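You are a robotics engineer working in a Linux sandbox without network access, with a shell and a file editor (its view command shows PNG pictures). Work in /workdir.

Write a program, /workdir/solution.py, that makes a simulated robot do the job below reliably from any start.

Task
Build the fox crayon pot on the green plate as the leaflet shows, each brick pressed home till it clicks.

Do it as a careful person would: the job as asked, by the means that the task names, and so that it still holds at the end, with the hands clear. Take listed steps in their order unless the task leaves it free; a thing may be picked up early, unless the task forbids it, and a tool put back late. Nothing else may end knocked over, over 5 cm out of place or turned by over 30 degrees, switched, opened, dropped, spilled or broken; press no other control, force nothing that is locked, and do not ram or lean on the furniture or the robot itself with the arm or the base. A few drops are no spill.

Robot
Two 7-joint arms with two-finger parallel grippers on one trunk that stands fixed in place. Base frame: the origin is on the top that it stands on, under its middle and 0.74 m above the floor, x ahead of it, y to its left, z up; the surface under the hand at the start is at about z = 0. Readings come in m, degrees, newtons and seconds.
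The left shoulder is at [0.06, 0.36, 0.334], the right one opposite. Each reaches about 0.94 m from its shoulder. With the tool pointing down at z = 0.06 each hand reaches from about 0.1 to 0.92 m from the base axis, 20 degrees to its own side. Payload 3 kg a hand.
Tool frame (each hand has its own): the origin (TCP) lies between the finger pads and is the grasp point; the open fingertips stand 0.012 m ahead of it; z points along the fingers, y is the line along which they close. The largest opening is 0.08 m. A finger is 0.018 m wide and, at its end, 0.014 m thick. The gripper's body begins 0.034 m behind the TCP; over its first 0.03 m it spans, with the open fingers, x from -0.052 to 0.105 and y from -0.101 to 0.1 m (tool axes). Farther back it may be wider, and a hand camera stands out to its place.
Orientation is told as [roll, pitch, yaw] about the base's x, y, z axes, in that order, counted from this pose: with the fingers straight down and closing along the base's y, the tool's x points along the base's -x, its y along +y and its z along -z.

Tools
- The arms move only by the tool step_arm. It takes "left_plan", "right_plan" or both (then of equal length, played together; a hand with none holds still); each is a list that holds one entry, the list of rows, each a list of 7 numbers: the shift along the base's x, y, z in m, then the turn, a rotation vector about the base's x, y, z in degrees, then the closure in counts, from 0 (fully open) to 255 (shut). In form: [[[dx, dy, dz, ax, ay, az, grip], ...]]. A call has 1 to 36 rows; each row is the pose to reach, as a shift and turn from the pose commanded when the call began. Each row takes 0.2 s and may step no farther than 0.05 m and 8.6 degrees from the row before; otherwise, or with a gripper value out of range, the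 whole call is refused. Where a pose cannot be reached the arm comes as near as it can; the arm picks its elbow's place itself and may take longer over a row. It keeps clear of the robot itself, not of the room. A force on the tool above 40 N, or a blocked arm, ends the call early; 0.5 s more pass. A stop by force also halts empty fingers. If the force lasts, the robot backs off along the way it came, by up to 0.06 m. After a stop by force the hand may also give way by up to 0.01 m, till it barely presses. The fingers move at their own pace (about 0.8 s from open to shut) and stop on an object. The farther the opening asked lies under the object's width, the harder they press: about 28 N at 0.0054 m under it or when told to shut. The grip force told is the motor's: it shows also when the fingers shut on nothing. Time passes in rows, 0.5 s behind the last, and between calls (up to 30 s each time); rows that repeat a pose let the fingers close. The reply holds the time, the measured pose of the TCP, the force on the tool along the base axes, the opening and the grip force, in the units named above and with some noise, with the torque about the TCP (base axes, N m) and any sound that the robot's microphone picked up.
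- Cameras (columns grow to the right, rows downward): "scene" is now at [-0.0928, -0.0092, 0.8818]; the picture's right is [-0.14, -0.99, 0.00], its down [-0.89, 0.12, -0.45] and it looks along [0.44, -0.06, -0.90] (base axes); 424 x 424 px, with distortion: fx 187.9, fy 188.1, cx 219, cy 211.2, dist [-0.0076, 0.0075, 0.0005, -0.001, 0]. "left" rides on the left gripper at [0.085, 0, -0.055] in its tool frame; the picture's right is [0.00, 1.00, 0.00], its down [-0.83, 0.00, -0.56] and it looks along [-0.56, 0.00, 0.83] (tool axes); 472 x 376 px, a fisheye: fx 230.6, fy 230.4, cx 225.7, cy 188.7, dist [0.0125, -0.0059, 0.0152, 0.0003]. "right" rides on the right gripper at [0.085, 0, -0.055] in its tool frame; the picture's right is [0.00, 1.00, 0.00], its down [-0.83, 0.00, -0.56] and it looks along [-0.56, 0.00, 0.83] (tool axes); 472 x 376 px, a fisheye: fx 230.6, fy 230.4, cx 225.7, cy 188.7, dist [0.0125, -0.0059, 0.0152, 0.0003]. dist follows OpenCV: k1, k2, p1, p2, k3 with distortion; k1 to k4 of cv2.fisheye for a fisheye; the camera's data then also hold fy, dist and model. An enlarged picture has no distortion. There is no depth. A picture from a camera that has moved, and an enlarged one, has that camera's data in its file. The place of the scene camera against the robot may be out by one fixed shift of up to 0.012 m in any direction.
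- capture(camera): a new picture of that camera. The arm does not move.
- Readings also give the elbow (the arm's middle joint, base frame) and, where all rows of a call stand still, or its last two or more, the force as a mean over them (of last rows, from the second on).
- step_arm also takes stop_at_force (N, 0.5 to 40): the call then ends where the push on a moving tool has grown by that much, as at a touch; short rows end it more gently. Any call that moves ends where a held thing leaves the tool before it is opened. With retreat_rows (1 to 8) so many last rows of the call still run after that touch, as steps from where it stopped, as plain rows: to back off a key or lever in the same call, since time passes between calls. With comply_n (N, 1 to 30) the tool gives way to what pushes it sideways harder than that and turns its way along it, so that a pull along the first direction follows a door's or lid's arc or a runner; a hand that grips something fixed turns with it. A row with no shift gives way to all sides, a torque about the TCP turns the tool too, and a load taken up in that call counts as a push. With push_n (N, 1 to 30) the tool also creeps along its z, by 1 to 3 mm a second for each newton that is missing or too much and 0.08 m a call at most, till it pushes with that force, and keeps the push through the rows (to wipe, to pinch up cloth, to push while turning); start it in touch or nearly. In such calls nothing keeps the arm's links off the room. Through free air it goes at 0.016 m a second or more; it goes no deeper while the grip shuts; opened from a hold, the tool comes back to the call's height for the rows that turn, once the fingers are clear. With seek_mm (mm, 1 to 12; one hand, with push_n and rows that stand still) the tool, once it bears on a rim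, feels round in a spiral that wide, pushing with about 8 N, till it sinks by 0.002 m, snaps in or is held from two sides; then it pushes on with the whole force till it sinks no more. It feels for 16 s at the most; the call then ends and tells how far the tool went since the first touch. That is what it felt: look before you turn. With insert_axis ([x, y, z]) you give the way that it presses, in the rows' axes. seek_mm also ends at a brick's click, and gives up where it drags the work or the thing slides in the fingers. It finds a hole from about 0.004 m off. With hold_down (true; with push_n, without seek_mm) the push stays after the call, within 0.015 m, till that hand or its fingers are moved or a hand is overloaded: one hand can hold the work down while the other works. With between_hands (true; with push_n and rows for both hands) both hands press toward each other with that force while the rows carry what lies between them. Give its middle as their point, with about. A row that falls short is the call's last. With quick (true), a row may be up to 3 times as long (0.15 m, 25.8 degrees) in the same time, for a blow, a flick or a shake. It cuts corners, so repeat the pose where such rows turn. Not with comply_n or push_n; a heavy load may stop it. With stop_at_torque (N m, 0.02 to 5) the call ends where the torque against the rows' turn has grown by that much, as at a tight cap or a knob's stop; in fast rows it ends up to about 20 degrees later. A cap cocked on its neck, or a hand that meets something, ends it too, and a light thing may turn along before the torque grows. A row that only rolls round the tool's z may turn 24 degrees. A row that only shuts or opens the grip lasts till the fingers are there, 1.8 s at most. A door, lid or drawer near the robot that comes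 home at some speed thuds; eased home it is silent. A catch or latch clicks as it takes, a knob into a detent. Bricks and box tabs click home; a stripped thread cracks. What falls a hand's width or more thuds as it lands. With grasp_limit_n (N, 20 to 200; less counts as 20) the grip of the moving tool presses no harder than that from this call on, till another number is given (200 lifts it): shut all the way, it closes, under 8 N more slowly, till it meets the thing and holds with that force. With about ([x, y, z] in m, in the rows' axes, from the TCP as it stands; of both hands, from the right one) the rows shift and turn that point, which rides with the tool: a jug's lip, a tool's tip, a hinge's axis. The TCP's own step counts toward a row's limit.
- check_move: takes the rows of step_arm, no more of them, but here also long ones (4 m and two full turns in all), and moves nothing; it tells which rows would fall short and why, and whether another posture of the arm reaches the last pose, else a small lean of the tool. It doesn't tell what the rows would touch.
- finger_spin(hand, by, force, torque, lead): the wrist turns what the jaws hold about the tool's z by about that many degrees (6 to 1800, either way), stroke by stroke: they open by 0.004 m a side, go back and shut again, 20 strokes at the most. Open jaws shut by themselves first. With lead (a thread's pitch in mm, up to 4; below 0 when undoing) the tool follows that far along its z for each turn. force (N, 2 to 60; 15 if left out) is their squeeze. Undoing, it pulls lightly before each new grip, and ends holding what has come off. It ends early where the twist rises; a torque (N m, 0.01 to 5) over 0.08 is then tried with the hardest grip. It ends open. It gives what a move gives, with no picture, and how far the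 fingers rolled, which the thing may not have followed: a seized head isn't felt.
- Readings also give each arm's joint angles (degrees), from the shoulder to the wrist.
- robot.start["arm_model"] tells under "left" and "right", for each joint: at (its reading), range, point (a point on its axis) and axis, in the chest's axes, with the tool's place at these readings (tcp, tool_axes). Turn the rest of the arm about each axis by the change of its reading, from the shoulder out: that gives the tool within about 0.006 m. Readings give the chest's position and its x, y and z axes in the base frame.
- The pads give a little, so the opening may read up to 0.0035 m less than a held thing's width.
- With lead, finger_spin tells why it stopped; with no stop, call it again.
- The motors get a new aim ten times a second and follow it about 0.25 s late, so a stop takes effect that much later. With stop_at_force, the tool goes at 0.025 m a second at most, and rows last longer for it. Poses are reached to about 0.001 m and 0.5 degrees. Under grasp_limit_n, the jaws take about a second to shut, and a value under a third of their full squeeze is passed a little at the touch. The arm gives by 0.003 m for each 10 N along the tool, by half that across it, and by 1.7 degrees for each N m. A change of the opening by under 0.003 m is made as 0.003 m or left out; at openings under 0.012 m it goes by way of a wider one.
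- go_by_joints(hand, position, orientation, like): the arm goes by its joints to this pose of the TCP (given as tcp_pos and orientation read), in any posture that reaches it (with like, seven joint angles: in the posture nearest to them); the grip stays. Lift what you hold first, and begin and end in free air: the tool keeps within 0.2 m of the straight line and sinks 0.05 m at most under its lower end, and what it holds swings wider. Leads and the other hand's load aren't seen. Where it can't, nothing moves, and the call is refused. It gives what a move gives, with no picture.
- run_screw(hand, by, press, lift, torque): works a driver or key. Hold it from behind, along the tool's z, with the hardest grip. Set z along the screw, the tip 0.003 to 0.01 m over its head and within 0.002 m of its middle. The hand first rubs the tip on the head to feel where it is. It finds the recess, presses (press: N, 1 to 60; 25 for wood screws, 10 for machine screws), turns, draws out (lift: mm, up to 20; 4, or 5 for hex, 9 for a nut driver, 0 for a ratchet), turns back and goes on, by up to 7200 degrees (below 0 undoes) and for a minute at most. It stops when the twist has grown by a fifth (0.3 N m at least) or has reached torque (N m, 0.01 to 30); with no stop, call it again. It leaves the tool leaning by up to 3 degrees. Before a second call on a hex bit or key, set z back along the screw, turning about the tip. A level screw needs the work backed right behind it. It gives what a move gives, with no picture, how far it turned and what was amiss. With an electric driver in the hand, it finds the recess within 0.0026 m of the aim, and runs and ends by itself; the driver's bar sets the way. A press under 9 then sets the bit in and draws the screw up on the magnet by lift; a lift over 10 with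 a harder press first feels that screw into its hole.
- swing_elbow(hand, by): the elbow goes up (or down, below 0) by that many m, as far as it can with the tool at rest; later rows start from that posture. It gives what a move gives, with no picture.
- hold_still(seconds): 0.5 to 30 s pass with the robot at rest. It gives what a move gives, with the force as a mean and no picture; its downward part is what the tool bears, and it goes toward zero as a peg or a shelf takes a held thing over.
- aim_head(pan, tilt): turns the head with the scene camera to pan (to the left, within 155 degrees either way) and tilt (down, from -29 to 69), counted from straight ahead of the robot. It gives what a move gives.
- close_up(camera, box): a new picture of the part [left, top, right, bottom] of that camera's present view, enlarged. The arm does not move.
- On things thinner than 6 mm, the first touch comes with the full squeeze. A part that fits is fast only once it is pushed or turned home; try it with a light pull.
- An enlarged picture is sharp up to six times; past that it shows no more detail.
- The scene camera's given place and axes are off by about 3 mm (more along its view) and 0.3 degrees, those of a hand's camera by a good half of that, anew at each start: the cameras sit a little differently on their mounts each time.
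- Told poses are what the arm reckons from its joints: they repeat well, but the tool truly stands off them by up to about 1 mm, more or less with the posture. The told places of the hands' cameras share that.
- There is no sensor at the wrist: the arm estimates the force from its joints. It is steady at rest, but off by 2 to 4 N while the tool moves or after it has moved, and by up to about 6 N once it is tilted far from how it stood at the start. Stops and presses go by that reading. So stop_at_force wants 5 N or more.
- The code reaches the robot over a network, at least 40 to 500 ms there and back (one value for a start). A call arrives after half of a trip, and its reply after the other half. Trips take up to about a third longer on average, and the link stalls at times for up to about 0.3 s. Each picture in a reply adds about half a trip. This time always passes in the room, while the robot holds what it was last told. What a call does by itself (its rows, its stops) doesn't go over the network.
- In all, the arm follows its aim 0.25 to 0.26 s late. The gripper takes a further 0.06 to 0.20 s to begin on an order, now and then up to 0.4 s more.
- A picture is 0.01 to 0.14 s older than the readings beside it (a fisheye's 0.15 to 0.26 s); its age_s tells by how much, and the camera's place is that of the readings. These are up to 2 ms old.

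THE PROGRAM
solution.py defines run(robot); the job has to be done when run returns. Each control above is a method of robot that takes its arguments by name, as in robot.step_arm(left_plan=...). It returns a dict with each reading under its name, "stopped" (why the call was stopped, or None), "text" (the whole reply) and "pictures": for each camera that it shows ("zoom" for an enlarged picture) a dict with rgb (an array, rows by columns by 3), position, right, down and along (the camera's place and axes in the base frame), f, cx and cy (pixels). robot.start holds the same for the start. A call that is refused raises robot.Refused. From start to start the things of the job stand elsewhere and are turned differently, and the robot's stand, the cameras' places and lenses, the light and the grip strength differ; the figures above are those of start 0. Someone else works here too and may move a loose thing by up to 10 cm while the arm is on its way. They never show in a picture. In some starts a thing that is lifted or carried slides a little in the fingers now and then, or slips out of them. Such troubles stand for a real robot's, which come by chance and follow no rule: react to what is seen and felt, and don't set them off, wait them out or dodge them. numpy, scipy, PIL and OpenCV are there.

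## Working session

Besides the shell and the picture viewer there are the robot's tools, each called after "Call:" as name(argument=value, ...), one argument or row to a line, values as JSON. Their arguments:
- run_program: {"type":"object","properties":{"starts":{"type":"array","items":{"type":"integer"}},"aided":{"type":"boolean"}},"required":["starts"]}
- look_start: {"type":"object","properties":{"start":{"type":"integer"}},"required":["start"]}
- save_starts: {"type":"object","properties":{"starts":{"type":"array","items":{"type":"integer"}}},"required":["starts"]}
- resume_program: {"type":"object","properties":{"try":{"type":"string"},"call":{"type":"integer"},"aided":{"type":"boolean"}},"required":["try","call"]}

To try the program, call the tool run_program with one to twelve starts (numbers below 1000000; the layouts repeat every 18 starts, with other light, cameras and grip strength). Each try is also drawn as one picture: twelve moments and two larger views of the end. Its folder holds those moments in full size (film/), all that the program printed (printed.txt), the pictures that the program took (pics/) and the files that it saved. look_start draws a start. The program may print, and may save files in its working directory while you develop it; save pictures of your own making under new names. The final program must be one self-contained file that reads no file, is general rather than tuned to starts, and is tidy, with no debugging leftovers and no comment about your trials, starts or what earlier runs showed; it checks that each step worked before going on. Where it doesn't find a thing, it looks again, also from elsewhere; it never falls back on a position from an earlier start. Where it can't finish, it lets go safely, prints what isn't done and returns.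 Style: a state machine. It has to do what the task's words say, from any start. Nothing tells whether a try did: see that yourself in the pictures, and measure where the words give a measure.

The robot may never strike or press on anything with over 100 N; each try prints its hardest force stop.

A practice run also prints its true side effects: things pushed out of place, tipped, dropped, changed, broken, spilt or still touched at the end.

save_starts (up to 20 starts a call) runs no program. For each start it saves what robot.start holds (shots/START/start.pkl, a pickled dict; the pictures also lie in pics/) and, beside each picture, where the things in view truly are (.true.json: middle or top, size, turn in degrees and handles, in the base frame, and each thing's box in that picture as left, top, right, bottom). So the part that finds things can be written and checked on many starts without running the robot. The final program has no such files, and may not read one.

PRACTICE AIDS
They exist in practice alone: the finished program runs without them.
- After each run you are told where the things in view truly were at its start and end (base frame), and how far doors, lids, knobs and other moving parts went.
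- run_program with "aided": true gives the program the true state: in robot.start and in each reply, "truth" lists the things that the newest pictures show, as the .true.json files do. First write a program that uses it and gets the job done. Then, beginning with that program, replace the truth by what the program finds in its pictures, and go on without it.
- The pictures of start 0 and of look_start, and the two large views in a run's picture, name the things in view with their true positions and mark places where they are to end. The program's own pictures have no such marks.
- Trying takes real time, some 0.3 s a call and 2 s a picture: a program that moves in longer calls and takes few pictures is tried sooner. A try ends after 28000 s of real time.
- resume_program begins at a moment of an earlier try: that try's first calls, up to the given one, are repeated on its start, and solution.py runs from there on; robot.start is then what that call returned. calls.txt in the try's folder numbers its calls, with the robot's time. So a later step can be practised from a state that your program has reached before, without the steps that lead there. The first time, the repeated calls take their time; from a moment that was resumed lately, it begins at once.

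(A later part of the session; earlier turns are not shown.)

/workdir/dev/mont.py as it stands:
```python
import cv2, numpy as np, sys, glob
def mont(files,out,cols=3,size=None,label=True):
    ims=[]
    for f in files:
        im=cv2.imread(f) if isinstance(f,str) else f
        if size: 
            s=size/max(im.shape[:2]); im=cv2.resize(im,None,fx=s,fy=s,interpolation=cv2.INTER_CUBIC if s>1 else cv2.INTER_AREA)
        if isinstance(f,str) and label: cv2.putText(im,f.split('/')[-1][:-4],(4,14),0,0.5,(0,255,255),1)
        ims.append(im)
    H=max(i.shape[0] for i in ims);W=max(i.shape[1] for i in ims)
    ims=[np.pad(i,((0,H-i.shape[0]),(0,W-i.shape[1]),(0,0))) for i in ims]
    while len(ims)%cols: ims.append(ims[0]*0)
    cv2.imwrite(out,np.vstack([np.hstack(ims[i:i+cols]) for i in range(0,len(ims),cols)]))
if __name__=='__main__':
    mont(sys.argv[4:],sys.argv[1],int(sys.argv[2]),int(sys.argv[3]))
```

```bash
cd /workdir/dev && cat p5_plan.py xlib.py t.py
```

```text
# ---------------------------------------------------------------- planning holds

ENTERED = 0.003
APPROACH = 0.036
RELEASE_GAP = 0.0025


class Hold:
    """A way to hold a brick: the tool's pose in the brick's axes and the width between the pads."""

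    def __init__(self, tip, yaw, lean, width, cost, builds):
        tip = np.array(tip) + 0.009 * abs(np.sin(np.radians(lean))) * UP
        self.tool = tool_pose(tip, yaw, lean) @ pose((0, 0, -FINGERTIP))
        self.width, self.cost, self.builds = width, cost, builds


@cache
def holds(kind):
    """The holds for a kind of brick. Those that only serve to move it about are not marked as building."""
    found = []
    leans = ((0, 0), (15, 1.5), (-15, 2.5), (25, 2), (-25, 5), (34, 3), (-32, 6), (43, 4))
    for yaw, (lean, lean_cost) in product(range(0, 360, 45 if kind == "round" else 90), leans):
        along = rotation([0, 0, yaw])[:, 0]
        lengthwise = yaw % 180 == 90
        width = 2 * SHAPES[kind].half[0 if lengthwise else 1]
        if kind == "slope":
            spots = [] if lengthwise else [np.array([x, 0, 0]) for x in (-0.005, -0.01)]
        else:
            offsets = (0, 0.0045) if kind == "round" else (0, 0.013, 0.022) if kind == "long" and not lengthwise else (0, 0.007)
            spots = [along * offset for offset in sorted({*offsets, *-np.array(offsets)})]
        for spot in spots:
            cost = lean_cost + 100 * np.linalg.norm(spot) + (2 if width > 3 * PITCH else 0)
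            found.append(Hold(spot + (BRICK_H - 0.011) * UP, yaw, lean, width, cost, abs(lean) <= 15))
            found.append(Hold(spot + (BRICK_H - 0.006) * UP, yaw, lean, width, cost + 2, False))
            if yaw % 90 and not lean:
                found.append(Hold(spot + (BRICK_H - 0.0007) * UP, yaw, lean, width, cost + 2, True))
        on_studs = (BRICK_H + 0.0007) * UP
        if kind == "slope" and lengthwise and not lean:
            found.append(Hold(on_studs - [PITCH / 2, 0, 0], yaw, lean, 2 * STUD_R, 7, False))
        if (kind == "square" or kind == "long" and not lengthwise) and not lean:
            found.append(Hold(on_studs, yaw, lean, PITCH + 2 * STUD_R, 7, False))
    return sorted(found, key=lambda hold: hold.cost)


def room(tool, closed, opened, points):
    """How far the nearest of the points is from the hand, whose parts count as reaching back without end."""
    local = apply(np.linalg.inv(tool), points)
    local = local[(np.abs(local[:, :2]) < 0.125).all(1) & (local[:, 2] < 0.03)]
    least = 0.018
    for low, high in finger_boxes(closed, opened) + HAND_BODY + [HAND_CAMERA]:
        near = local[local[:, 2] < high[2] + least]
        sideways = np.maximum(low[:2] - near[:, :2], near[:, :2] - high[:2]).max(1)
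        least = np.maximum(sideways, near[:, 2] - high[2]).min(initial=least)
    return least


def above_ground(tool, opening, ground):
    """Whether the fingertips clear the ground at the brick, and the rest of the hand the mats."""
    def lowest(boxes):
        return min(apply(tool, list(product(*zip(*box))))[:, 2].min() for box in boxes)
    return lowest(finger_boxes(opening, opening)) > ground + 0.002 and lowest(HAND_BODY + [HAND_CAMERA]) > MAT_H + 0.004


def strain(arm, tool):
    """What a pose costs the arm: more towards the ends of its reach and its wrist's range, and endless past them."""
    stretch, winding = arm.stretch(tool), abs(arm.winding(tool))
    other_base = np.linalg.norm(tool[:2, 3] - arm.shoulder[:2] * [1, -1])
    if not 0.178 < stretch < 0.68 or winding > 145 or other_base < 0.22:
        return np.inf
    return (60 * max(0.0, 0.225 - stretch) + 15 * max(0.0, stretch - 0.55) + 20 * max(0.0, 0.3 - other_base)
            + max(0.0, winding - 100) / 25 + winding / 400)


def side_step(index):
    """The level shift (plate's axes) that keeps a brick clear of its neighbours on its way down."""
    slot = MODEL[index]
    shift = np.zeros(3)
    for other in MODEL[:index]:
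        between = slot.frame[:3, 3] - other.frame[:3, 3]
        sizes = sum(np.abs(each.frame[:2, :2]) @ SHAPES[each.kind].half for each in (slot, other))
        gaps = np.abs(between[:2]) - sizes
        if abs(between[2]) < 0.001 and gaps.max() < 0.002:
            shift[:2] += np.sign(between[:2]) * (gaps > -0.002)
    return 0.0013 * np.sign(shift)


class Plan:
    """Which arm takes which brick how, and whether it goes on to the model or is only set down elsewhere."""

    def __init__(self, arm, brick, hold, opening, builds):
        self.arm, self.brick, self.hold, self.opening, self.builds = arm, brick, hold, opening, builds

    @property
    def tool(self):
        return self.brick.frame @ self.hold.tool


class Scene:
    """What is known of the table: the work on the plate, the leaflet and the loose bricks."""

    def __init__(self):
        self.work = self.leaflet = None
        self.count = 0
        self.bricks = []
        self.flat_spots = []

    @property
    def slot(self):
        return MODEL[self.count]

    @property
    def shape(self):
        return work_shape(self.count)

    @property
    def top(self):
        return self.shape.studs[:, 2].max() + STUD_H

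    def suits(self, brick):
        return (brick.colour, brick.kind) == (self.slot.colour, self.slot.kind)

    def obstacles(self, place, without=()):
        """Points on everything within a hand's breadth of the place."""
        points = np.vstack([apply(self.work, self.shape.skin), self.leaflet.skin]
                           + [apply(brick.frame, brick.shape.skin) for brick in self.bricks if brick not in without])
        return points[np.linalg.norm(points[:, :2] - place[:2], axis=1) < 0.2]

    def aloft(self, arm, tool, height):
        """The nearest pose at this height in which the hand can turn freely."""
        tool = arm.unfolded(raised(tool, height))
        return self.leaflet.backed_off(tool) if self.leaflet else tool

    def route(self, arm, target, height):
        """Poses that take the hand up, across at this height and down to the target."""
        poses = []
        for end in (arm.aim, target):
            high = self.aloft(arm, end, height)
            straight = np.linalg.norm(high[:2, 3] - end[:2, 3]) < 0.001
            poses.append([high] if straight else [raised(end, min(height, 0.062)), high])
        return poses[0] + poses[1][::-1] + [target]

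    def pick_room(self, tool, hold, opening, points):
        """The least room of the hand on its way down to a brick."""
        upright = tool[2, 2] < -0.995
        return min(room(moved(tool, lift * UP), hold.width, opening, points) for lift in ((0,) if upright else (0, 0.012, 0.024)))

    def pick_opening(self, brick, hold, points):
        """The widest opening that has room, with what its narrowness costs, or None."""
        tool = brick.frame @ hold.tool
        ground = apply(brick.frame, brick.shape.body_edges[:, :3])[:, 2].min()
        for gap, least, cost in ((0.008, 0.005, 0), (0.006, 0.004, 0.4), (0.0045, 0.003, 1), (0.003, 0.0015, 2.5)):
            opening = min(hold.width + 2 * gap, FULL_OPENING)
            if above_ground(tool, opening, ground) and self.pick_room(tool, hold, opening, points) > least:
                return opening, cost
        return None

    def seating(self, arm, tool_in_brick, width, least, without=()):
        """(cost, slot's pose on the plate, whether the hand has room to press) for the best way round, or None."""
        points = self.obstacles(apply(self.work, self.slot.frame[:3, 3]), without)
        ways = []
        for turn in SYMMETRY[self.slot.kind]:
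            seat = self.slot.frame @ pose(yaw=turn)
            tool = self.work @ seat @ tool_in_brick
            cost = strain(arm, tool)
            for lift, extra in ((0.0, 0), (ENTERED - 0.0005, 4)):
                if cost < np.inf and room(moved(tool, lift * UP), width, width + 2 * RELEASE_GAP, points) > least:
                    ways.append((cost + extra, seat, lift == 0))
                    break
        return min(ways, key=lambda way: way[0], default=None)

    def plans(self, arms, bricks, builds, surcharge):
        """Plans with room for the hand, the cheapest first."""
        queue, seatings = [], {}
        for brick, arm in product(bricks, arms):
            extra = surcharge(arm, brick) + 3 * np.linalg.norm(brick.middle - self.work[:3, 3])
            for hold in holds(brick.kind):
                cost = hold.cost + extra + strain(arm, brick.frame @ hold.tool)
                if cost < np.inf and (hold.builds or not builds):
                    queue.append((cost, arm, brick, hold))
        points = {brick: self.obstacles(brick.middle, [brick]) for brick in bricks}
        ready = []
        for cost, arm, brick, hold in sorted(queue, key=lambda entry: entry[0]):
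            while ready and ready[0][0] <= cost:
                yield ready.pop(0)[1]
            if builds and (arm, hold) not in seatings:
                seatings[arm, hold] = self.seating(arm, hold.tool, hold.width, 0.0013, bricks)
            seating = seatings[arm, hold] if builds else (0,)
            opening = seating and self.pick_opening(brick, hold, points[brick])
            if opening:
                ready.append((cost + seating[0] + opening[1], Plan(arm, brick, hold, opening[0], builds)))
                ready.sort(key=lambda entry: entry[0])
        yield from (plan for _, plan in ready)

    def free_spots(self, arm, brick, tool_in_brick, width):
        """Tool poses that set the held brick down in the open, the best first."""
        others = [other.middle for other in self.bricks if other is not brick]
        grid = [np.array([x, y, MAT_H]) for x in np.arange(0.16, 0.45, 0.02) for y in np.arange(-0.45, 0.46, 0.02)]
        ranked = []
        for index, place in enumerate(self.flat_spots + grid):
            from_work = place[:2] - self.work[:2, 3]
            nearest = np.linalg.norm(np.array(others + [[9, 9, 9]])[:, :2] - place[:2], axis=1).min()
            reach, heading = arm.bearing(place)
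            if (nearest < 0.07 or np.linalg.norm(from_work) < 0.125 or not 0.31 < reach < 0.68
                    or self.leaflet.covers(place + [0.09, 0, 0])):
                continue
            flat = index < len(self.flat_spots) or abs(from_work[1]) < 0.045
            cost = (2 * (not flat) + 40 * max(0.0, 0.11 - nearest) + 30 * max(0.0, 0.18 - np.linalg.norm(from_work))
                    + 6 * np.linalg.norm(place - arm.aim[:3, 3]) + 3 * (np.linalg.norm(place - brick.middle) < 0.04))
            ranked.append((cost, place, heading))
        for _, place, heading in sorted(ranked, key=lambda entry: entry[0])[:40]:
            points = self.obstacles(place, [brick])
            for yaw in (0, heading, 90 * np.sign(heading), 180):
                tool = pose(place + 0.001 * UP, yaw - tool_yaw(tool_in_brick)) @ tool_in_brick
                if strain(arm, tool) < 2 and room(tool, width, width + 0.012, points) > 0.004:
                    yield tool
                    break
import time
LOG=open('log.txt','w'); T0=time.time(); NPIC=[0]
def log(*a): print(*a,file=LOG,flush=True)
def ps(T): return '(%.2f %.2f %.2f) y%.2f t(%.2f %.2f)'%(*(T[:3,3]*1000),yaw_of(T),np.degrees(np.arcsin(T[0,2])),np.degrees(np.arcsin(T[1,2])))
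def st(a,r):
    miss=np.linalg.norm(a.pose[:3,3]-a.aim[:3,3])*1000
    f=a.reading('force')
    if r['stopped'] or r.get('heard') or miss>2.5 or np.linalg.norm(f)>7:
        log('      ',r['clock'],a.side,a.reading('tcp_pos'),'miss %.1f'%miss,'F',f,'w',a.opening,r.get('heard') or '',(r['stopped'] or '')[:150],a.reading('joint angles') if miss>5 else '')
def save(name,view,items,pts=None,s=1.5):
    im=cv2.resize(np.clip(view.rgb[:,:,::-1]*1.2,0,255).astype(np.uint8),None,fx=s,fy=s,interpolation=cv2.INTER_CUBIC)
    P=[apply(T,seen_edges(view,shape,T,5000)[0][:,:3]) for shape,T in items]+([pts] if pts is not None else [])
    for k,q in enumerate(P):
        for p in view.project(q):
            cv2.circle(im,tuple(np.rint(((p+0.5)*s-0.5)*16).astype(int).tolist()),10,(255,0,255) if k!=1 else (255,255,0),-1,cv2.LINE_AA,4)
    NPIC[0]+=1; cv2.imwrite('%03d_%s.jpg'%(NPIC[0],name),im); log('      pic %03d'%NPIC[0]) if 0 else None
import json,glob,sys,time
import numpy as np, cv2
sys.path.insert(0,'/workdir/dev')
from mont import mont
def loadpic(f):
    j=json.load(open(f[:-3]+'json')); j['rgb']=cv2.imread(f)[:,:,::-1].copy(); return j
def draw(M,view,items,s=2,gain=1.0):
    im=cv2.resize(np.clip(view.rgb[:,:,::-1]*gain,0,255).astype(np.uint8),None,fx=s,fy=s,interpolation=cv2.INTER_CUBIC)
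    for shape,T in items:
        e,_=M['seen_edges'](view,shape,T,5000)
        for p in view.project(M['apply'](T,e[:,:3])):
            cv2.circle(im,tuple(np.rint(((p+0.5)*s-0.5)*16).astype(int)),14,(255,0,255),-1,cv2.LINE_AA,4)
    return im
def load(*parts):
    M={}
    import glob
    for f in sorted(glob.glob('/workdir/dev/p[0-9]*.py')):
        if not parts or int(f.split('/')[-1][1]) in parts: exec(compile(open(f).read(),f,'exec'),M)
    return M
def ps(M,T): return '(%.2f %.2f %.2f) yaw %.2f tilt(%.2f %.2f)'%(*(T[:3,3]*1000),M['yaw_of'](T),np.degrees(T[0,2]),np.degrees(T[1,2]))
```

```bash
cd /workdir/dev && cat p6_job.py
```

```text
# ---------------------------------------------------------------- the job

class Job:
    """The state machine: each state is a method that returns the next one, or None at the end."""

    def __init__(self, robot):
        readings = dict(robot.start)
        self.arms = [Arm(robot, side, readings) for side in ("left", "right")]
        self.scene = Scene()
        self.tries = Counter()
        self.fresh = []
        self.plan = self.held = self.seat = None
        self.clicks = 0
        self.trouble = ""

    # ---- moving and looking

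    def may_try(self, what, most):
        """Counts a try at something for the present brick; False once there were too many."""
        self.tries[self.scene.count, what] += 1
        if self.tries[self.scene.count, what] > most:
            self.trouble = f"{what} failed {most} times"
            return False
        return True

    def go(self, target, height=0.0):
        return self.arm.move(*self.scene.route(self.arm, target, max(height, self.scene.top + 0.03, 0.1)))

    def park(self):
        self.go(tool_pose((0.36, 0.62 * self.arm.sign, 0.3), 10 * self.arm.sign), 0.2)

    def use(self, arm):
        if arm is not self.arm:
            self.park()
            self.arm = arm

    def nearer_arm(self, place):
        return self.arms[0] if place[1] > 0 else self.arms[1]

    def look_down_on(self, place, height, radius):
        """A picture of a place from about straight above."""
        reach, heading = self.arm.bearing(place)
        ahead = np.interp(reach, (0.2, 0.36, 0.6, 0.8), (0.07, 0.03, 0.03, -0.06))
        spot = apply(pose((*place[:2], height), heading), (ahead, 0, 0))
        self.go(self.scene.aloft(self.arm, tool_pose(spot, heading, np.interp(reach, (0.2, 0.36), (35, 0))), height), height)
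        return self.arm.look_at(place, radius)

    def find_work(self, view):
        """Finds the plate, with what stands on it, anywhere in the picture."""
        rough = find_plate(view)
        if rough is None:
            return False
        scene = self.scene
        wanted = -90 if scene.work is None else yaw_of(scene.work)
        rough = pose(rough[:3, 3], wanted + wrap(yaw_of(rough) - wanted, 90))
        fits = [locate(view, scene.shape, moved(rough, turn=(0, 0, quarter)), 0.014, (-6, -3, 0, 3, 6))
                for quarter in ((0, 90, 180, 270) if scene.count else (0,))]
        frame, score = max(fits, key=lambda pair: pair[1])
        log("find_work", ps(frame), [round(f[1], 2) for f in fits]); save("work", view, [(scene.shape, frame)])  #DBG
        if score > 0.5:
            scene.work = frame
        return score > 0.5

    def note_bricks(self, view, centre, reach):
        """Brings the loose bricks round a place up to date from a picture; returns those that it shows."""
        scene = self.scene
        shadow = cv2.convexHull(view.project(apply(scene.work, scene.shape.body_edges[:, :3])).astype(np.float32))

        def open_to_view(points):
            pixels = view.project(points)
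            clear = np.array([cv2.pointPolygonTest(shadow, tuple(pixel), False) < 0 for pixel in pixels], bool)
            return clear & view.inside(pixels, 8) & ~scene.leaflet.covers(points) & ~behind_solids(points, view.eye, view.screens)

        def near(brick):
            return np.abs(brick.middle[:2] - centre[:2]).max() < reach

        found = [brick for brick in find_bricks(view, open_to_view) if near(brick)]
        for known in [brick for brick in scene.bricks if near(brick)]:
            same = next((brick for brick in found if overlap(brick, known)), None) or fit_brick(view, known.kind, known.frame)
            if same.kind == known.kind and same.score > 0.55:
                same.shares += known.shares
                found.append(same)
            if same in found or open_to_view(apply(known.frame, known.shape.studs)).all():
                scene.bricks.remove(known)
        found = best_apart(found)
        scene.bricks = best_apart(scene.bricks + found)
        return [brick for brick in found if brick in scene.bricks]

    def holding(self):
        return abs(self.arm.opening - (self.plan.hold.width - 0.001)) < 0.003

    def measure(self, guess, held):
        """Finds the brick near a guessed pose and the work in one picture: the brick's pose or None, and whether the work showed."""
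        scene, shape = self.scene, self.plan.brick.shape
        target = apply(scene.work, scene.slot.frame[:3, 3])
        middle = apply(guess, BRICK_H / 2 * UP)
        view = self.arm.look_at((middle + target) / 2, 0.052 + 0.35 * np.linalg.norm(middle - target))
        frame, score = locate(view, shape, guess, 0.003)
        if score < 0.68 and held:
            across = self.arm.pose[:3, 1]
            slid = [locate(view, shape, moved(guess, -drop * UP, turn * across), 0.008, slack=LOOSE)
                    for drop, turn in product((0, 0.004), (0, -8, 8, -18, 18))]
            frame, score = max(slid + [(frame, score)], key=lambda pair: pair[1])
        view.screens += shape.solids_at(frame) + [moved_planes(frame, box_planes(stud - [0.004, 0.004, 0], stud + 0.004))
                                                  for stud in shape.studs]
        work, work_score = locate(view, scene.shape, scene.work, 0.005)
        log("   measure %.2f %.2f" % (score, work_score), "rel", ps(np.linalg.inv(work @ self.seat) @ frame), "held", ps(np.linalg.inv(self.arm.pose @ pose(turn=TOOL_DOWN)) @ frame), "work", ps(work))  #DBG
        save("m%02d" % scene.count, view, [(scene.shape, work), (shape, frame)])  #DBG
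        if work_score > 0.5:
            scene.work = work
        if score > 0.5 and held:
            self.held = np.linalg.inv(self.arm.pose) @ frame
        return frame if score > 0.5 else None, work_score > 0.5

    def offset(self, frame):
        """How far a brick is off its seat: sideways, upward (both m) and in angle (degrees)."""
        error = np.linalg.inv(self.scene.work @ self.seat) @ frame
        return np.hypot(*error[:2, 3]), error[2, 3], np.linalg.norm(turn_between(pose(), error))

    def over_seat(self, lift, aside=False):
        """The tool's pose that holds the brick so far over its seat."""
        shift = lift * UP + (side_step(self.scene.count) if aside else 0)
        return self.scene.work @ pose(shift) @ self.seat @ np.linalg.inv(self.held)

    def hover(self):
        return self.over_seat(max(self.scene.top + 0.01, 0.042) - self.seat[2, 3], aside=True)

    def push_home(self, home):
        """Presses down past the tool's pose at which the brick is home, harder if need be, and eases off; True at a click."""
        for depth in (0.0065, 0.0095):
            self.arm.step([moved(home, -depth * part * UP) for part in (0.2, 0.5, 0.8, 1, 1, 1, 0.5, 0, 0)])
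            if self.arm.clicks > self.clicks:
                return True
        return False

    def let_go(self, gap):
        """Opens the fingers a little and draws them straight up."""
        self.arm.set_fingers(min(self.plan.hold.width + 2 * gap, FULL_OPENING))
        self.held = None
        self.arm.move(moved(self.arm.aim, 0.03 * UP), pace=0.01)

    # ---- states: getting to know the table

    def start(self):
        for self.arm in self.arms:
            self.arm.move(raised(self.arm.aim, 0.33))
            self.park()
        return self.find_plate_and_leaflet

    def find_plate_and_leaflet(self):
        scene = self.scene
        for y in (0.05, -0.15, 0.25):
            self.use(self.arms[int(y < 0)])
            self.go(tool_pose((0.38, y, 0.3), 0), 0.3)
            rough = find_plate(self.arm.look_at(np.array([0.34, y, 0]), 0.26))
            if rough is not None and self.find_work(self.arm.look_at(rough[:3, 3], 0.12)):
                break
        else:
            self.trouble = "the green plate was not found"
            return self.give_up
        for x in (0.38, 0.33, 0.43):
            self.go(tool_pose((x, scene.work[1, 3], 0.34), 0), 0.3)
            view = self.arm.look_at(scene.work[:3, 3] + [0.14, 0, 0], 0.36)
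            scene.leaflet = find_leaflet(view, scene.work)
            if scene.leaflet:
                log("leaflet", ps(scene.leaflet.frame), scene.leaflet.half_width); save("leaflet", view, [], scene.leaflet.skin[:120])  #DBG
                return self.calibrate
        self.trouble = "the leaflet was not found"
        return self.give_up

    def calibrate(self):
        """Seen from different sides the plate must stay put and lie on the table: that tells how each camera sits."""
        scene = self.scene
        for arm in self.arms:
            self.use(arm)
            rates, places = [], []
            for yaw in (0, -150 * arm.sign):
                tool = tool_pose((*scene.work[:2, 3], 0.11), yaw) @ pose((-0.02, 0, 0))
                self.go(scene.aloft(arm, tool, 0.11))
                frame, score = locate(arm.look_at(scene.work[:3, 3], 0.085), scene.shape, scene.work, 0.007, (-2, 0, 2))
                log("calibrate", arm.side, ps(frame), score)  #DBG
                if score < 0.6:
                    return self.find_plate_and_leaflet if self.may_try("looking at the plate", 4) else self.give_up
                rates.append(np.c_[arm.pose[:3, :3], np.eye(3)[:, :2]])
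                places.append(frame[:3, 3])
            solution = np.linalg.lstsq(np.vstack(rates), np.concatenate(places), rcond=None)[0]
            if np.abs(solution[:3]).max() < 0.006:
                arm.mount_error += solution[:3]
                scene.work = pose((*solution[3:], 0), yaw_of(frame))
            log("mount", np.round(solution * 1000, 2))  #DBG
        return self.survey

    def survey(self):
        """Goes over the whole table for the loose bricks, from a little elsewhere each time."""
        scene = self.scene
        if not self.may_try("finding the brick", 3):
            return self.give_up
        again = self.tries[scene.count, "finding the brick"] - 1
        for side in (-0.14, -0.42, 0.14, 0.42):
            y = scene.work[1, 3] + side + (0, 0.07, -0.07)[again]
            self.use(self.arms[int(side < 0)])
            self.go(tool_pose((0.36, y, 0.3 - 0.03 * again), 0, 20), 0.24)
            for x, shift in product((0.16, 0.3, 0.44), (-0.07, 0.07)):
                centre = np.array([x, y + shift, BRICK_H])
                self.note_bricks(self.arm.look_at(centre, 0.118), centre, 0.078)
        log("survey", sorted(Counter(b.colour + b.kind for b in scene.bricks).items()))  #DBG
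        for b in scene.bricks: log("   ", b.colour, b.kind, ps(b.frame), "%.2f" % b.score, np.round(b.shares, 2).tolist())  #DBG
        return self.choose

    # ---- states: fetching a brick

    def choose(self):
        """Picks the brick to fetch: one that can go straight on, else one to set down where it can, else one in the way."""
        scene = self.scene
        if scene.count == len(MODEL):
            return self.finish
        suitable = [brick for brick in scene.bricks if scene.suits(brick)]
        if not suitable:
            return self.survey
        places = np.array([brick.middle for brick in suitable])
        in_the_way = [brick for brick in scene.bricks if brick not in suitable
                      and np.linalg.norm(places - brick.middle, axis=1).min() < 0.11]

        def surcharge(arm, brick):
            return 0.5 * (arm is not self.arm) + 0.5 * (brick not in self.fresh) + 40 * np.linalg.norm(places - brick.middle, axis=1).min()

        for bricks, builds in ((suitable, True), (suitable, False), (in_the_way, False)):
            for _, plan in zip(range(30), scene.plans(self.arms, bricks, builds, surcharge)):
                self.plan = plan
                self.use(plan.arm)
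                if plan.brick not in self.fresh:
                    return self.inspect
                above = moved(plan.tool, APPROACH * UP)
                if plan.arm.reaches(*scene.route(plan.arm, above, 0.1), plan.tool):
                    return self.grasp
        self.trouble = "no hand can get at the brick"
        return self.survey

    def inspect(self):
        """Looks at the chosen brick and its neighbours, as they may have been moved."""
        if not self.may_try("looking at the brick", 30):
            return self.give_up
        brick = self.plan.brick
        view = self.look_down_on(brick.middle, 0.16, 0.115)
        self.fresh += self.note_bricks(view, brick.middle, 0.075)
        if brick in self.scene.bricks:
            self.scene.bricks.remove(brick)
        log("inspect", [(b.colour, b.kind, ps(b.frame), round(b.score, 2)) for b in self.fresh if overlap(b, brick)]); save("i%02d" % self.scene.count, view, [(b.shape, b.frame) for b in self.scene.bricks])  #DBG
        return self.choose

    def grasp(self):
        if not self.may_try("gripping the brick", 14):
            return self.give_up
        arm, plan, brick = self.arm, self.plan, self.plan.brick
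        self.fresh = []
        log("grasp", arm.side, "builds" if plan.builds else "MOVES", brick.colour, brick.kind, "hold", ps(plan.hold.tool @ pose(turn=TOOL_DOWN)), "w %.1f open %.1f" % (plan.hold.width * 1e3, plan.opening * 1e3), "stretch %.3f wind %.0f" % (arm.stretch(plan.tool), arm.winding(plan.tool)))  #DBG
        arm.aim_fingers(plan.opening)
        if not self.go(moved(plan.tool, APPROACH * UP)):
            return self.choose
        if (arm.pose @ arm.camera)[2, 3] > brick.middle[2] + 0.06:
            view = arm.look_at(brick.middle, 0.05)
            view.screens += [planes for other in self.scene.bricks if other is not brick
                             and np.linalg.norm(other.middle - brick.middle) < 0.1 for planes in other.shape.solids_at(other.frame)]
            frame, score = locate(view, brick.shape, brick.frame, 0.004, (-4, 0, 4), LOOSE)
            log("   close", ps(frame), "%.2f" % score, np.round((frame - brick.frame)[:3, 3] * 1000, 1)); save("g%02d" % self.scene.count, view, [(brick.shape, frame)])  #DBG
            if score < 0.5:
                return self.choose
            brick.frame = frame
        if tilt_of(brick.frame) < 2.5:
            brick.frame = pose(brick.frame[:3, 3], yaw_of(brick.frame))
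        if arm.move(moved(plan.tool, (APPROACH - 0.006) * UP), plan.tool, pace=0.01, stop_at_force=12):
            arm.set_fingers(0)
            if self.holding():
                self.held = np.linalg.inv(plan.hold.tool)
                self.scene.bricks.remove(brick)
                if tilt_of(brick.frame) == 0 and brick.frame[2, 3] < MAT_H + 0.003:
                    self.scene.flat_spots.append(np.array([*brick.frame[:2, 3], MAT_H]))
                return self.carry if plan.builds else self.set_down
            arm.set_fingers(plan.opening)
        arm.move(moved(arm.aim, APPROACH * UP), pace=0.02)
        return self.choose

    def set_down(self):
        """Puts the held brick down upright in the open, to be taken again from there."""
        arm, scene, brick = self.arm, self.scene, self.plan.brick
        height = max(scene.top + 0.012, 0.042) + np.linalg.inv(self.held)[2, 3]
        for spot in scene.free_spots(arm, brick, np.linalg.inv(self.held), self.plan.hold.width):
            route = scene.route(arm, moved(spot, APPROACH * UP), height)
            if arm.reaches(*route, spot):
                break
        else:
            self.trouble = "there is no free place to put a brick down"
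            return self.give_up
        log("set_down", ps(spot @ self.held))  #DBG
        arm.move(*route)
        if not self.holding():
            return self.look_for_lost
        arm.move(spot, pace=0.01, stop_at_force=10)
        brick.frame = arm.pose @ self.held
        self.let_go(0.006)
        scene.bricks.append(brick)
        return self.choose

    def look_for_lost(self):
        """The brick has left the fingers: it is sought round that place first."""
        place = self.arm.pose[:3, 3] * [1, 1, 0] + BRICK_H * UP
        log("LOST", place)  #DBG
        self.held = None
        self.arm.move(moved(self.arm.aim, 0.03 * UP))
        self.arm.set_fingers(FULL_OPENING)
        view = self.look_down_on(place, 0.22, 0.14)
        save("lost", view, [])  #DBG
        self.fresh += self.note_bricks(view, place, 0.1)
        return self.choose

    # ---- states: building

    def carry(self):
        """Takes the brick to just over the work, and sees there how it sits in the fingers and where the work is."""
        arm, scene = self.arm, self.scene
        if not self.may_try("carrying the brick to the plate", 20):
            return self.give_up
        way = scene.seating(arm, np.linalg.inv(self.held), self.plan.hold.width, 0.0003)
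        if way is None:
            return self.set_down
        self.seat = way[1]
        hover = self.hover()
        arrived = arm.move(*scene.route(arm, hover, hover[2, 3]))
        if not self.holding():
            return self.look_for_lost
        frame, work_shows = self.measure(arm.pose @ self.held, held=True)
        if not work_shows:
            return self.look_for_work
        if frame is None or not arrived:
            return self.set_down
        way = scene.seating(arm, np.linalg.inv(self.held), self.plan.hold.width, 0.0003)
        return self.enter if way is not None and np.allclose(way[1], self.seat) else self.carry

    def look_for_work(self):
        """The plate is not where it was: it is sought from higher up."""
        place = self.scene.work[:3, 3]
        for shift in ((0, 0, 0), (0, 0.06, 0), (-0.05, -0.06, 0)):
            rough = find_plate(self.look_down_on(place + shift, 0.26, 0.22))
            if rough is not None and self.find_work(self.look_down_on(rough[:3, 3], 0.22, 0.11)):
                return self.carry if self.held is not None else self.choose
        self.trouble = "the plate was not found again"
        return self.give_up

    def enter(self):
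        """Lowers the brick to just over its studs, aims anew and sets it on them."""
        arm = self.arm
        if not self.may_try("setting the brick on its studs", 16):
            return self.give_up
        self.clicks = arm.clicks
        low = self.over_seat(STUD_H + 0.0035, aside=True)
        if not arm.move(raised(low, arm.aim[2, 3] - 0.003), low, pace=0.005, stop_at_force=12) or not self.holding():
            return self.back_off
        frame, work_shows = self.measure(arm.pose @ self.held, held=True)
        if frame is None or not work_shows:
            return self.back_off
        arm.step([self.over_seat(lift) for lift in (0.0075, 0.0075, 0.0052, 0.0029, 0.0005, 0.0005, 0.0005)])
        if not self.holding():
            return self.back_off
        frame, work_shows = self.measure(arm.pose @ self.held, held=True)
        if frame is None or not work_shows:
            return self.back_off
        sideways, upward, angle = self.offset(frame)
        if arm.clicks > self.clicks or sideways < 0.0005 and upward < STUD_H - 0.0003 and angle < 2.5:
            return self.press
        log("   MISSED")  #DBG
        arm.move(moved(arm.aim, 0.012 * UP), pace=0.004)
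        return self.enter

    def back_off(self):
        if self.holding():
            self.arm.move(raised(self.arm.aim, self.hover()[2, 3]), pace=0.01)
        return self.carry if self.holding() else self.look_for_lost

    def press(self):
        """Presses the brick home while it is held, if the fingers have room for that, and lets it go."""
        arm = self.arm
        way = self.scene.seating(arm, np.linalg.inv(self.held), self.plan.hold.width, 0.0003)
        if way is not None and way[2] and arm.clicks == self.clicks:
            self.push_home(self.over_seat(0))
        arm.step([arm.pose] * 2)
        self.let_go(RELEASE_GAP)
        return self.verify

    def verify(self):
        """The brick must have clicked and lie flush on its seat."""
        scene = self.scene
        clicked = self.arm.clicks > self.clicks
        frame, work_shows = self.measure(scene.work @ self.seat @ pose((0 if clicked else ENTERED) * UP), held=False)
        if frame is None or not work_shows:
            log("   UNSEEN")  #DBG
            if not clicked:
                return self.look_for_lost
        else:
            sideways, upward, angle = self.offset(frame)
            if sideways > 0.0012:
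                self.plan.brick.frame = frame
                scene.bricks.append(self.plan.brick)
                return self.choose
            flush = upward < 0.0008 and angle < 2
            if not flush or not (clicked or self.tries[scene.count, "pressing the brick home"] > 1):
                return self.tamp
        log("DONE", scene.slot.name, "clicked" if clicked else "SILENT", self.arm.readings["clock"])  #DBG
        scene.count += 1
        return self.choose

    def tamp(self):
        """Presses the brick home with the shut fingertips on its studs."""
        arm, scene = self.arm, self.scene
        if not self.may_try("pressing the brick home", 5):
            return self.give_up
        seat = scene.work @ self.seat
        spot = apply(seat, self.plan.brick.shape.studs.mean(0) * [0.5, 1, 1] + (STUD_H + FINGERTIP) * UP)
        home = tool_pose(spot, tool_yaw(arm.aim))
        arm.aim_fingers(0)
        arm.move(raised(home, arm.aim[2, 3] + 0.004))
        arm.move(moved(home, (ENTERED + 0.003) * UP), pace=0.01)
        arm.step([moved(home, lift * UP) for lift in (0.004, 0.002, 0.0)])
        self.push_home(home)
        arm.aim_fingers(0)
        arm.move(moved(home, 0.012 * UP), pace=0.01)
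        arm.aim_fingers(0.05)
        arm.move(moved(home, 0.02 * UP))
        return self.verify

    # ---- states: ending

    def finish(self):
        scene = self.scene
        view = self.look_down_on(scene.work[:3, 3] + 0.04 * UP, 0.22, 0.1)
        if not self.find_work(view):
            print("Not sure: the finished pot could not be made out in the last look.")
        self.park()
        print("The fox crayon pot is built.")

    def give_up(self):
        """Puts down what is held, takes the hands clear and tells what is left undone."""
        print(f"Stopped, as {self.trouble}. Not done:", "; ".join(slot.name for slot in MODEL[self.scene.count:]))
        self.park()


def run(robot):
    state = Job(robot).start
    while state:
        log(">", state.__name__, "%.0fs" % (time.time() - T0))  #DBG
        state = state()
```

```bash
cd /workdir/runs/016_start4 && ls && cat log.txt | cut -c1-230 | tail -n 130
```

```text
001_work.jpg
002_leaflet.jpg
003_i00.jpg
004_g00.jpg
005_m00.jpg
006_m00.jpg
007_m00.jpg
008_m00.jpg
009_i01.jpg
010_g01.jpg
011_m01.jpg
012_m01.jpg
013_m01.jpg
014_m01.jpg
015_i02.jpg
016_g02.jpg
017_m02.jpg
018_m02.jpg
019_m02.jpg
020_m02.jpg
021_i03.jpg
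022_g03.jpg
023_m03.jpg
024_m03.jpg
025_m03.jpg
026_m03.jpg
027_i04.jpg
028_g04.jpg
029_m04.jpg
030_m04.jpg
031_m04.jpg
032_m04.jpg
033_i05.jpg
034_g05.jpg
035_m05.jpg
036_m05.jpg
037_m05.jpg
038_m05.jpg
039_i06.jpg
040_g06.jpg
041_m06.jpg
042_m06.jpg
043_m06.jpg
044_m06.jpg
045_m06.jpg
046_m06.jpg
047_m06.jpg
048_m06.jpg
049_m06.jpg
calls.txt
film
film.png
log.txt
pics
printed.txt
solution.py
> enter 89s
   measure 0.87 0.89 rel (0.04 0.70 7.61) y0.18 t(0.12 -0.10) held (0.37 0.09 -20.29) y179.91 t(-0.28 0.17) work (390.00 -9.36 0.47) y-91.17 t(-0.15 -0.17)
       86.9 left [0.359, -0.0087, 0.0296] miss 2.2 F [-2.0, 1.2, 7.0] w 0.0308   
   measure 0.86 0.91 rel (-0.41 -0.02 2.83) y0.05 t(0.35 -0.06) held (0.41 0.36 -20.13) y179.89 t(-0.40 0.21) work (391.09 -9.62 0.32) y-91.06 t(-0.15 -0.14)
> press 96s
       89.6 left [0.3595, -0.0087, 0.0267] miss 0.2 F [-0.3, 0.2, 1.6] w 0.0308 click  
> verify 103s
   measure 0.90 0.92 rel (-0.29 0.02 -0.19) y-0.09 t(0.22 -0.15) held (0.27 0.10 -49.99) y179.88 t(-0.57 0.38) work (391.86 -8.98 0.38) y-91.04 t(-0.16 -0.13)
DONE step 2: white long brick at studs (4, 2) clicked 93.2
> choose 104s
> inspect 104s
inspect [('white', 'square', '(240.70 -135.02 3.86) y11.76 t(-0.09 10.04)', np.float64(0.88))]
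> choose 109s
> grasp 109s
grasp left builds white square hold (0.00 0.00 20.20) y-90.00 t(0.00 0.00) w 31.7 open 47.7 stretch 0.421 wind 37
   close (241.24 -135.94 3.47) y11.69 t(-0.05 10.94) 0.92 [ 0.5 -0.9 -0.4]
> carry 114s
   measure 0.86 0.89 rel (-0.48 1.76 36.28) y-0.20 t(-0.31 0.10) held (0.32 -0.07 -19.91) y89.87 t(-0.12 0.16) work (391.97 -9.37 0.02) y-91.03 t(0.17 -0.08)
> enter 118s
   measure 0.85 0.85 rel (0.06 1.43 7.87) y-0.30 t(0.27 0.80) held (0.58 0.05 -19.93) y89.71 t(-0.83 0.29) work (392.32 -9.54 0.10) y-91.08 t(0.22 -0.07)
       111.8 left [0.3772, 0.0225, 0.0293] miss 2.3 F [-2.1, 1.3, 7.5] w 0.0308   
   measure 0.85 0.86 rel (-0.03 -0.41 2.58) y0.16 t(-0.27 -0.11) held (0.31 0.47 -20.15) y89.86 t(-0.69 0.15) work (393.24 -9.33 0.06) y-90.90 t(0.21 -0.10)
> press 125s
       114.5 left [0.3769, 0.0227, 0.0266] miss 0.5 F [0.7, -0.6, -0.3] w 0.0308 click  
> verify 133s
   measure 0.88 0.90 rel (0.00 -0.35 -0.09) y0.06 t(-0.04 0.33) held (0.64 -0.34 -50.17) y89.91 t(-0.83 0.15) work (392.47 -9.18 0.01) y-90.85 t(0.19 -0.10)
DONE step 3: white square brick at studs (2, 3) clicked 118.4
> choose 134s
> inspect 137s
inspect [('white', 'square', '(410.77 -225.90 6.46) y88.45 t(-0.71 -0.30)', np.float64(0.9))]
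> choose 141s
> grasp 141s
grasp right builds white square hold (0.00 0.00 20.20) y0.00 t(0.00 0.00) w 31.7 open 47.7 stretch 0.302 wind 23
   close (410.79 -225.04 6.25) y88.45 t(-0.26 -0.59) 0.90 [ 0.   0.9 -0.2]
> carry 148s
   measure 0.86 0.85 rel (-2.32 0.27 35.13) y0.11 t(0.18 -0.22) held (-0.16 0.44 -20.26) y0.13 t(0.07 -0.03) work (392.32 -8.46 0.47) y-90.78 t(-0.09 -0.40)
> enter 153s
   measure 0.83 0.81 rel (-1.47 0.02 7.86) y-0.00 t(-0.19 -0.01) held (-0.45 0.31 -19.77) y0.02 t(-0.22 0.22) work (391.97 -8.92 0.81) y-90.78 t(-0.14 -0.33)
       141.8 right [0.3759, -0.0401, 0.03] miss 2.8 F [-1.0, -1.1, 7.8] w 0.0308   
   measure 0.83 0.84 rel (0.15 0.04 2.91) y0.12 t(-0.22 -0.13) held (-0.32 0.58 -20.40) y0.05 t(-0.22 0.12) work (391.82 -8.64 0.50) y-90.87 t(-0.15 -0.30)
> press 160s
       144.6 right [0.3764, -0.0407, 0.0268] miss 0.8 F [1.2, 1.4, 2.0] w 0.0308 click  
> verify 169s
   measure 0.88 0.85 rel (0.16 -0.09 0.02) y0.12 t(-0.26 0.15) held (0.63 0.46 -49.85) y-0.03 t(-0.32 0.32) work (392.41 -8.69 0.68) y-90.95 t(-0.18 -0.36)
DONE step 3: white square brick at studs (6, 3) clicked 148.6
> choose 170s
> inspect 170s
inspect [('orange', 'square', '(408.35 -171.60 4.01) y61.86 t(-0.09 0.34)', np.float64(0.88))]
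> choose 174s
> grasp 174s
grasp right builds orange square hold (0.00 0.00 20.20) y0.00 t(0.00 0.00) w 31.7 open 47.7 stretch 0.325 wind -12
   close (407.80 -170.85 5.65) y61.82 t(-0.44 -0.34) 0.90 [-0.5  0.7  1.6]
> carry 182s
   measure 0.85 0.81 rel (-1.11 -1.70 36.14) y0.04 t(0.35 0.62) held (-0.76 0.29 -19.43) y0.19 t(-0.08 0.29) work (393.39 -9.03 0.71) y-90.95 t(0.23 -0.17)
> enter 189s
   measure 0.87 0.81 rel (-1.61 -1.49 7.88) y-0.40 t(-0.12 0.32) held (-1.22 0.09 -19.65) y-0.25 t(-0.16 0.62) work (393.43 -9.09 0.42) y-90.95 t(0.23 -0.20)
       168.4 right [0.4087, 0.0234, 0.0295] miss 2.5 F [-0.4, 0.8, 7.1] w 0.0308   
   measure 0.88 0.83 rel (0.06 -0.10 2.80) y0.02 t(0.09 -0.23) held (-1.41 -0.10 -19.66) y-0.06 t(-0.07 0.44) work (393.71 -8.58 0.61) y-90.67 t(0.26 -0.17)
> press 197s
       171.2 right [0.4088, 0.0234, 0.0268] miss 0.2 F [-1.5, 1.1, 3.0] w 0.0308 click  
> verify 206s
   measure 0.88 0.83 rel (0.23 -0.03 0.18) y0.04 t(-0.81 -0.22) held (-1.12 -0.44 -49.19) y0.03 t(-1.02 0.46) work (393.21 -8.61 0.69) y-90.73 t(0.21 -0.18)
DONE step 4: orange square brick at studs (2, 5) clicked 174.8
> choose 207s
> inspect 207s
inspect [('orange', 'long', '(394.72 115.12 5.34) y114.77 t(-0.71 0.30)', np.float64(0.89))]
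> choose 211s
> grasp 212s
grasp right builds orange long hold (0.00 0.00 20.20) y0.00 t(0.00 0.00) w 31.7 open 47.7 stretch 0.503 wind 15
   close (394.19 115.69 6.14) y114.86 t(0.10 -0.66) 0.91 [-0.5  0.6  0.8]
> carry 219s
   measure 0.88 0.83 rel (1.38 -1.66 36.33) y0.50 t(-0.06 -0.24) held (-0.99 0.31 -19.89) y-0.04 t(-0.18 0.17) work (392.56 -7.87 -0.10) y-91.24 t(-0.12 0.01)
> enter 226s
   measure 0.82 0.87 rel (1.92 -1.42 7.16) y-0.50 t(0.05 0.01) held (-1.02 0.18 -19.51) y0.06 t(-0.12 0.26) work (391.98 -8.19 0.46) y-90.64 t(-0.17 -0.05)
       197.0 right [0.4246, -0.0401, 0.0298] miss 3.0 F [-0.9, 1.9, 9.3] w 0.0308   
   measure 0.80 0.87 rel (0.03 -0.13 3.27) y-0.12 t(0.15 -0.13) held (-1.19 0.05 -19.76) y0.07 t(0.13 0.24) work (391.72 -7.47 0.31) y-90.51 t(-0.13 -0.03)
> press 235s
       199.7 right [0.4249, -0.0401, 0.0265] miss 0.4 F [-0.9, 1.9, 3.4] w 0.0308 click  
> verify 245s
   measure 0.83 0.88 rel (-0.28 -0.16 0.35) y-0.16 t(0.33 0.17) held (-1.36 1.01 -48.99) y-0.01 t(0.28 0.36) work (392.15 -6.94 0.48) y-90.55 t(-0.15 -0.01)
DONE step 4: orange long brick at studs (6, 6) clicked 203.3
> choose 245s
> inspect 245s
inspect [('orange', 'long', '(448.15 -314.17 4.86) y-13.24 t(-0.20 0.47)', np.float64(0.87))]
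> choose 249s
> grasp 250s
grasp right builds orange long hold (-13.00 0.00 20.20) y0.00 t(0.00 0.00) w 31.7 open 47.7 stretch 0.308 wind -66
   close (448.32 -313.38 5.97) y-13.12 t(-0.51 0.33) 0.91 [0.2 0.8 1.1]
> carry 256s
   measure 0.87 0.80 rel (2.25 -0.57 35.99) y0.09 t(-0.21 0.30) held (12.79 0.15 -20.15) y-0.03 t(-0.50 0.27) work (392.59 -7.90 0.20) y-90.52 t(-0.07 -0.29)
> enter 262s
   measure 0.81 0.87 rel (1.43 -1.08 7.86) y0.21 t(-0.28 0.14) held (12.22 0.32 -19.89) y0.04 t(-0.39 0.10) work (392.56 -8.03 0.46) y-90.57 t(-0.06 -0.21)
       221.7 right [0.4418, -0.0043, 0.03] miss 2.8 F [-0.3, -0.8, 10.4] w 0.0308   
   measure 0.78 0.86 rel (0.32 -0.02 3.10) y0.01 t(-0.30 0.16) held (12.22 0.57 -19.95) y0.01 t(-0.45 0.03) work (393.21 -8.06 0.52) y-90.30 t(0.03 -0.25)
> press 271s
       227.1 right [0.4416, -0.005, 0.0268] miss 0.6 F [1.0, -0.5, 3.2] w 0.0308 click  
> verify 285s
   measure 0.83 0.85 rel (0.62 0.03 -0.47) y0.03 t(-0.14 -0.11) held (12.91 -0.45 -49.10) y0.14 t(-0.57 0.10) work (393.41 -8.92 0.75) y-90.29 t(-0.01 -0.23)
DONE step 4: orange long brick at studs (3, 7) clicked 231.1
> choose 286s
> inspect 286s
inspect [('orange', 'long', '(239.49 164.52 5.97) y61.22 t(-0.23 -0.08)', np.float64(0.89))]
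> choose 290s
> grasp 291s
grasp right builds orange long hold (0.00 0.00 20.20) y0.00 t(0.00 0.00) w 31.7 open 47.7 stretch 0.477 wind -55
   close (238.95 164.87 5.94) y61.17 t(-0.39 -0.51) 0.90 [-0.5  0.4 -0. ]
> carry 296s
   measure 0.85 0.81 rel (0.44 -1.44 17.13) y0.21 t(-0.11 -0.00) held (-0.30 0.30 -20.15) y0.19 t(-0.38 0.11) work (392.99 -7.63 0.11) y-90.22 t(-0.27 0.02)
> enter 301s
   measure 0.86 0.82 rel (0.35 0.51 7.93) y-0.17 t(-0.13 -0.00) held (-0.30 0.25 -19.96) y0.24 t(-0.52 0.12) work (393.05 -7.93 0.30) y-90.30 t(-0.29 0.03)
       247.7 right [0.3938, -0.04, 0.0489] miss 2.6 F [-2.3, -0.3, 9.6] w 0.0308   
   measure 0.86 0.83 rel (0.64 -0.10 3.08) y-0.00 t(-0.23 0.05) held (-0.50 0.32 -19.86) y0.25 t(-0.53 0.05) work (393.06 -7.57 0.36) y-90.45 t(-0.30 0.00)
   MISSED
> enter 312s
   measure 0.86 0.62 rel (-0.34 -0.96 4.78) y0.35 t(0.40 0.27) held (-0.22 0.19 -20.20) y0.30 t(-0.66 -0.03) work (394.13 -5.89 2.80) y-90.75 t(-0.96 -0.29)
   measure 0.86 0.83 rel (0.66 -0.09 3.08) y-0.01 t(-0.14 -0.42) held (-0.29 0.48 -19.83) y0.27 t(-0.54 0.09) work (393.00 -5.76 0.39) y-90.93 t(-0.30 0.02)
   MISSED
> enter 327s
   measure 0.86 0.82 rel (-0.14 1.81 7.74) y-0.02 t(-0.27 -0.02) held (-0.23 0.47 -20.32) y0.31 t(-0.67 -0.02) work (393.21 -8.05 0.14) y-90.87 t(-0.30 0.01)
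       259.3 right [0.3932, -0.0397, 0.0489] miss 2.5 F [-0.6, -2.5, 10.7] w 0.0308   
   measure 0.87 0.82 rel (0.65 -0.10 2.96) y0.01 t(0.09 0.18) held (-0.44 0.04 -19.89) y0.25 t(-0.60 0.17) work (392.59 -7.54 0.46) y-90.86 t(-0.28 -0.01)
   MISSED
> enter 338s
   measure 0.88 0.49 rel (-3.00 -2.06 7.02) y0.10 t(1.31 0.66) held (-0.38 0.16 -20.05) y0.29 t(-0.67 0.09) work (396.86 -4.56 1.83) y-91.00 t(-1.90 -0.93)
> back_off 342s
> carry 345s
   measure 0.83 0.17 rel (2.03 -0.71 17.67) y-0.77 t(1.02 -0.83) held (-0.42 0.55 -19.50) y0.13 t(-0.46 0.13) work (393.37 -8.08 -0.10) y-90.49 t(0.66 -0.86)
> look_for_work 360s
       276.4 right [0.4139, 0.0138, 0.26] miss 0.9 F [1.0, 0.1, 0.3] w 0.0308 thud, thud  
> give_up 375s
```

```bash
cd /workdir && python3 dev/mont.py /tmp/m.png 3 520 runs/016_start4/04[1-9]_m06.jpg; ls start0/pics; ls runs
```

```text
000_left.json
000_left.png
000_right.json
000_right.png
000_scene.json
000_scene.png
002_start1
003_start4
004_start4
005_start0
005_start1
005_start2
005_start3
005_start4
005_start5
005_start6
005_start7
006_start4
007_start4
008_start4
009_start4
010_start4
011_start4
012_start4
013_start4
014_start4
015_start4
016_start4
```

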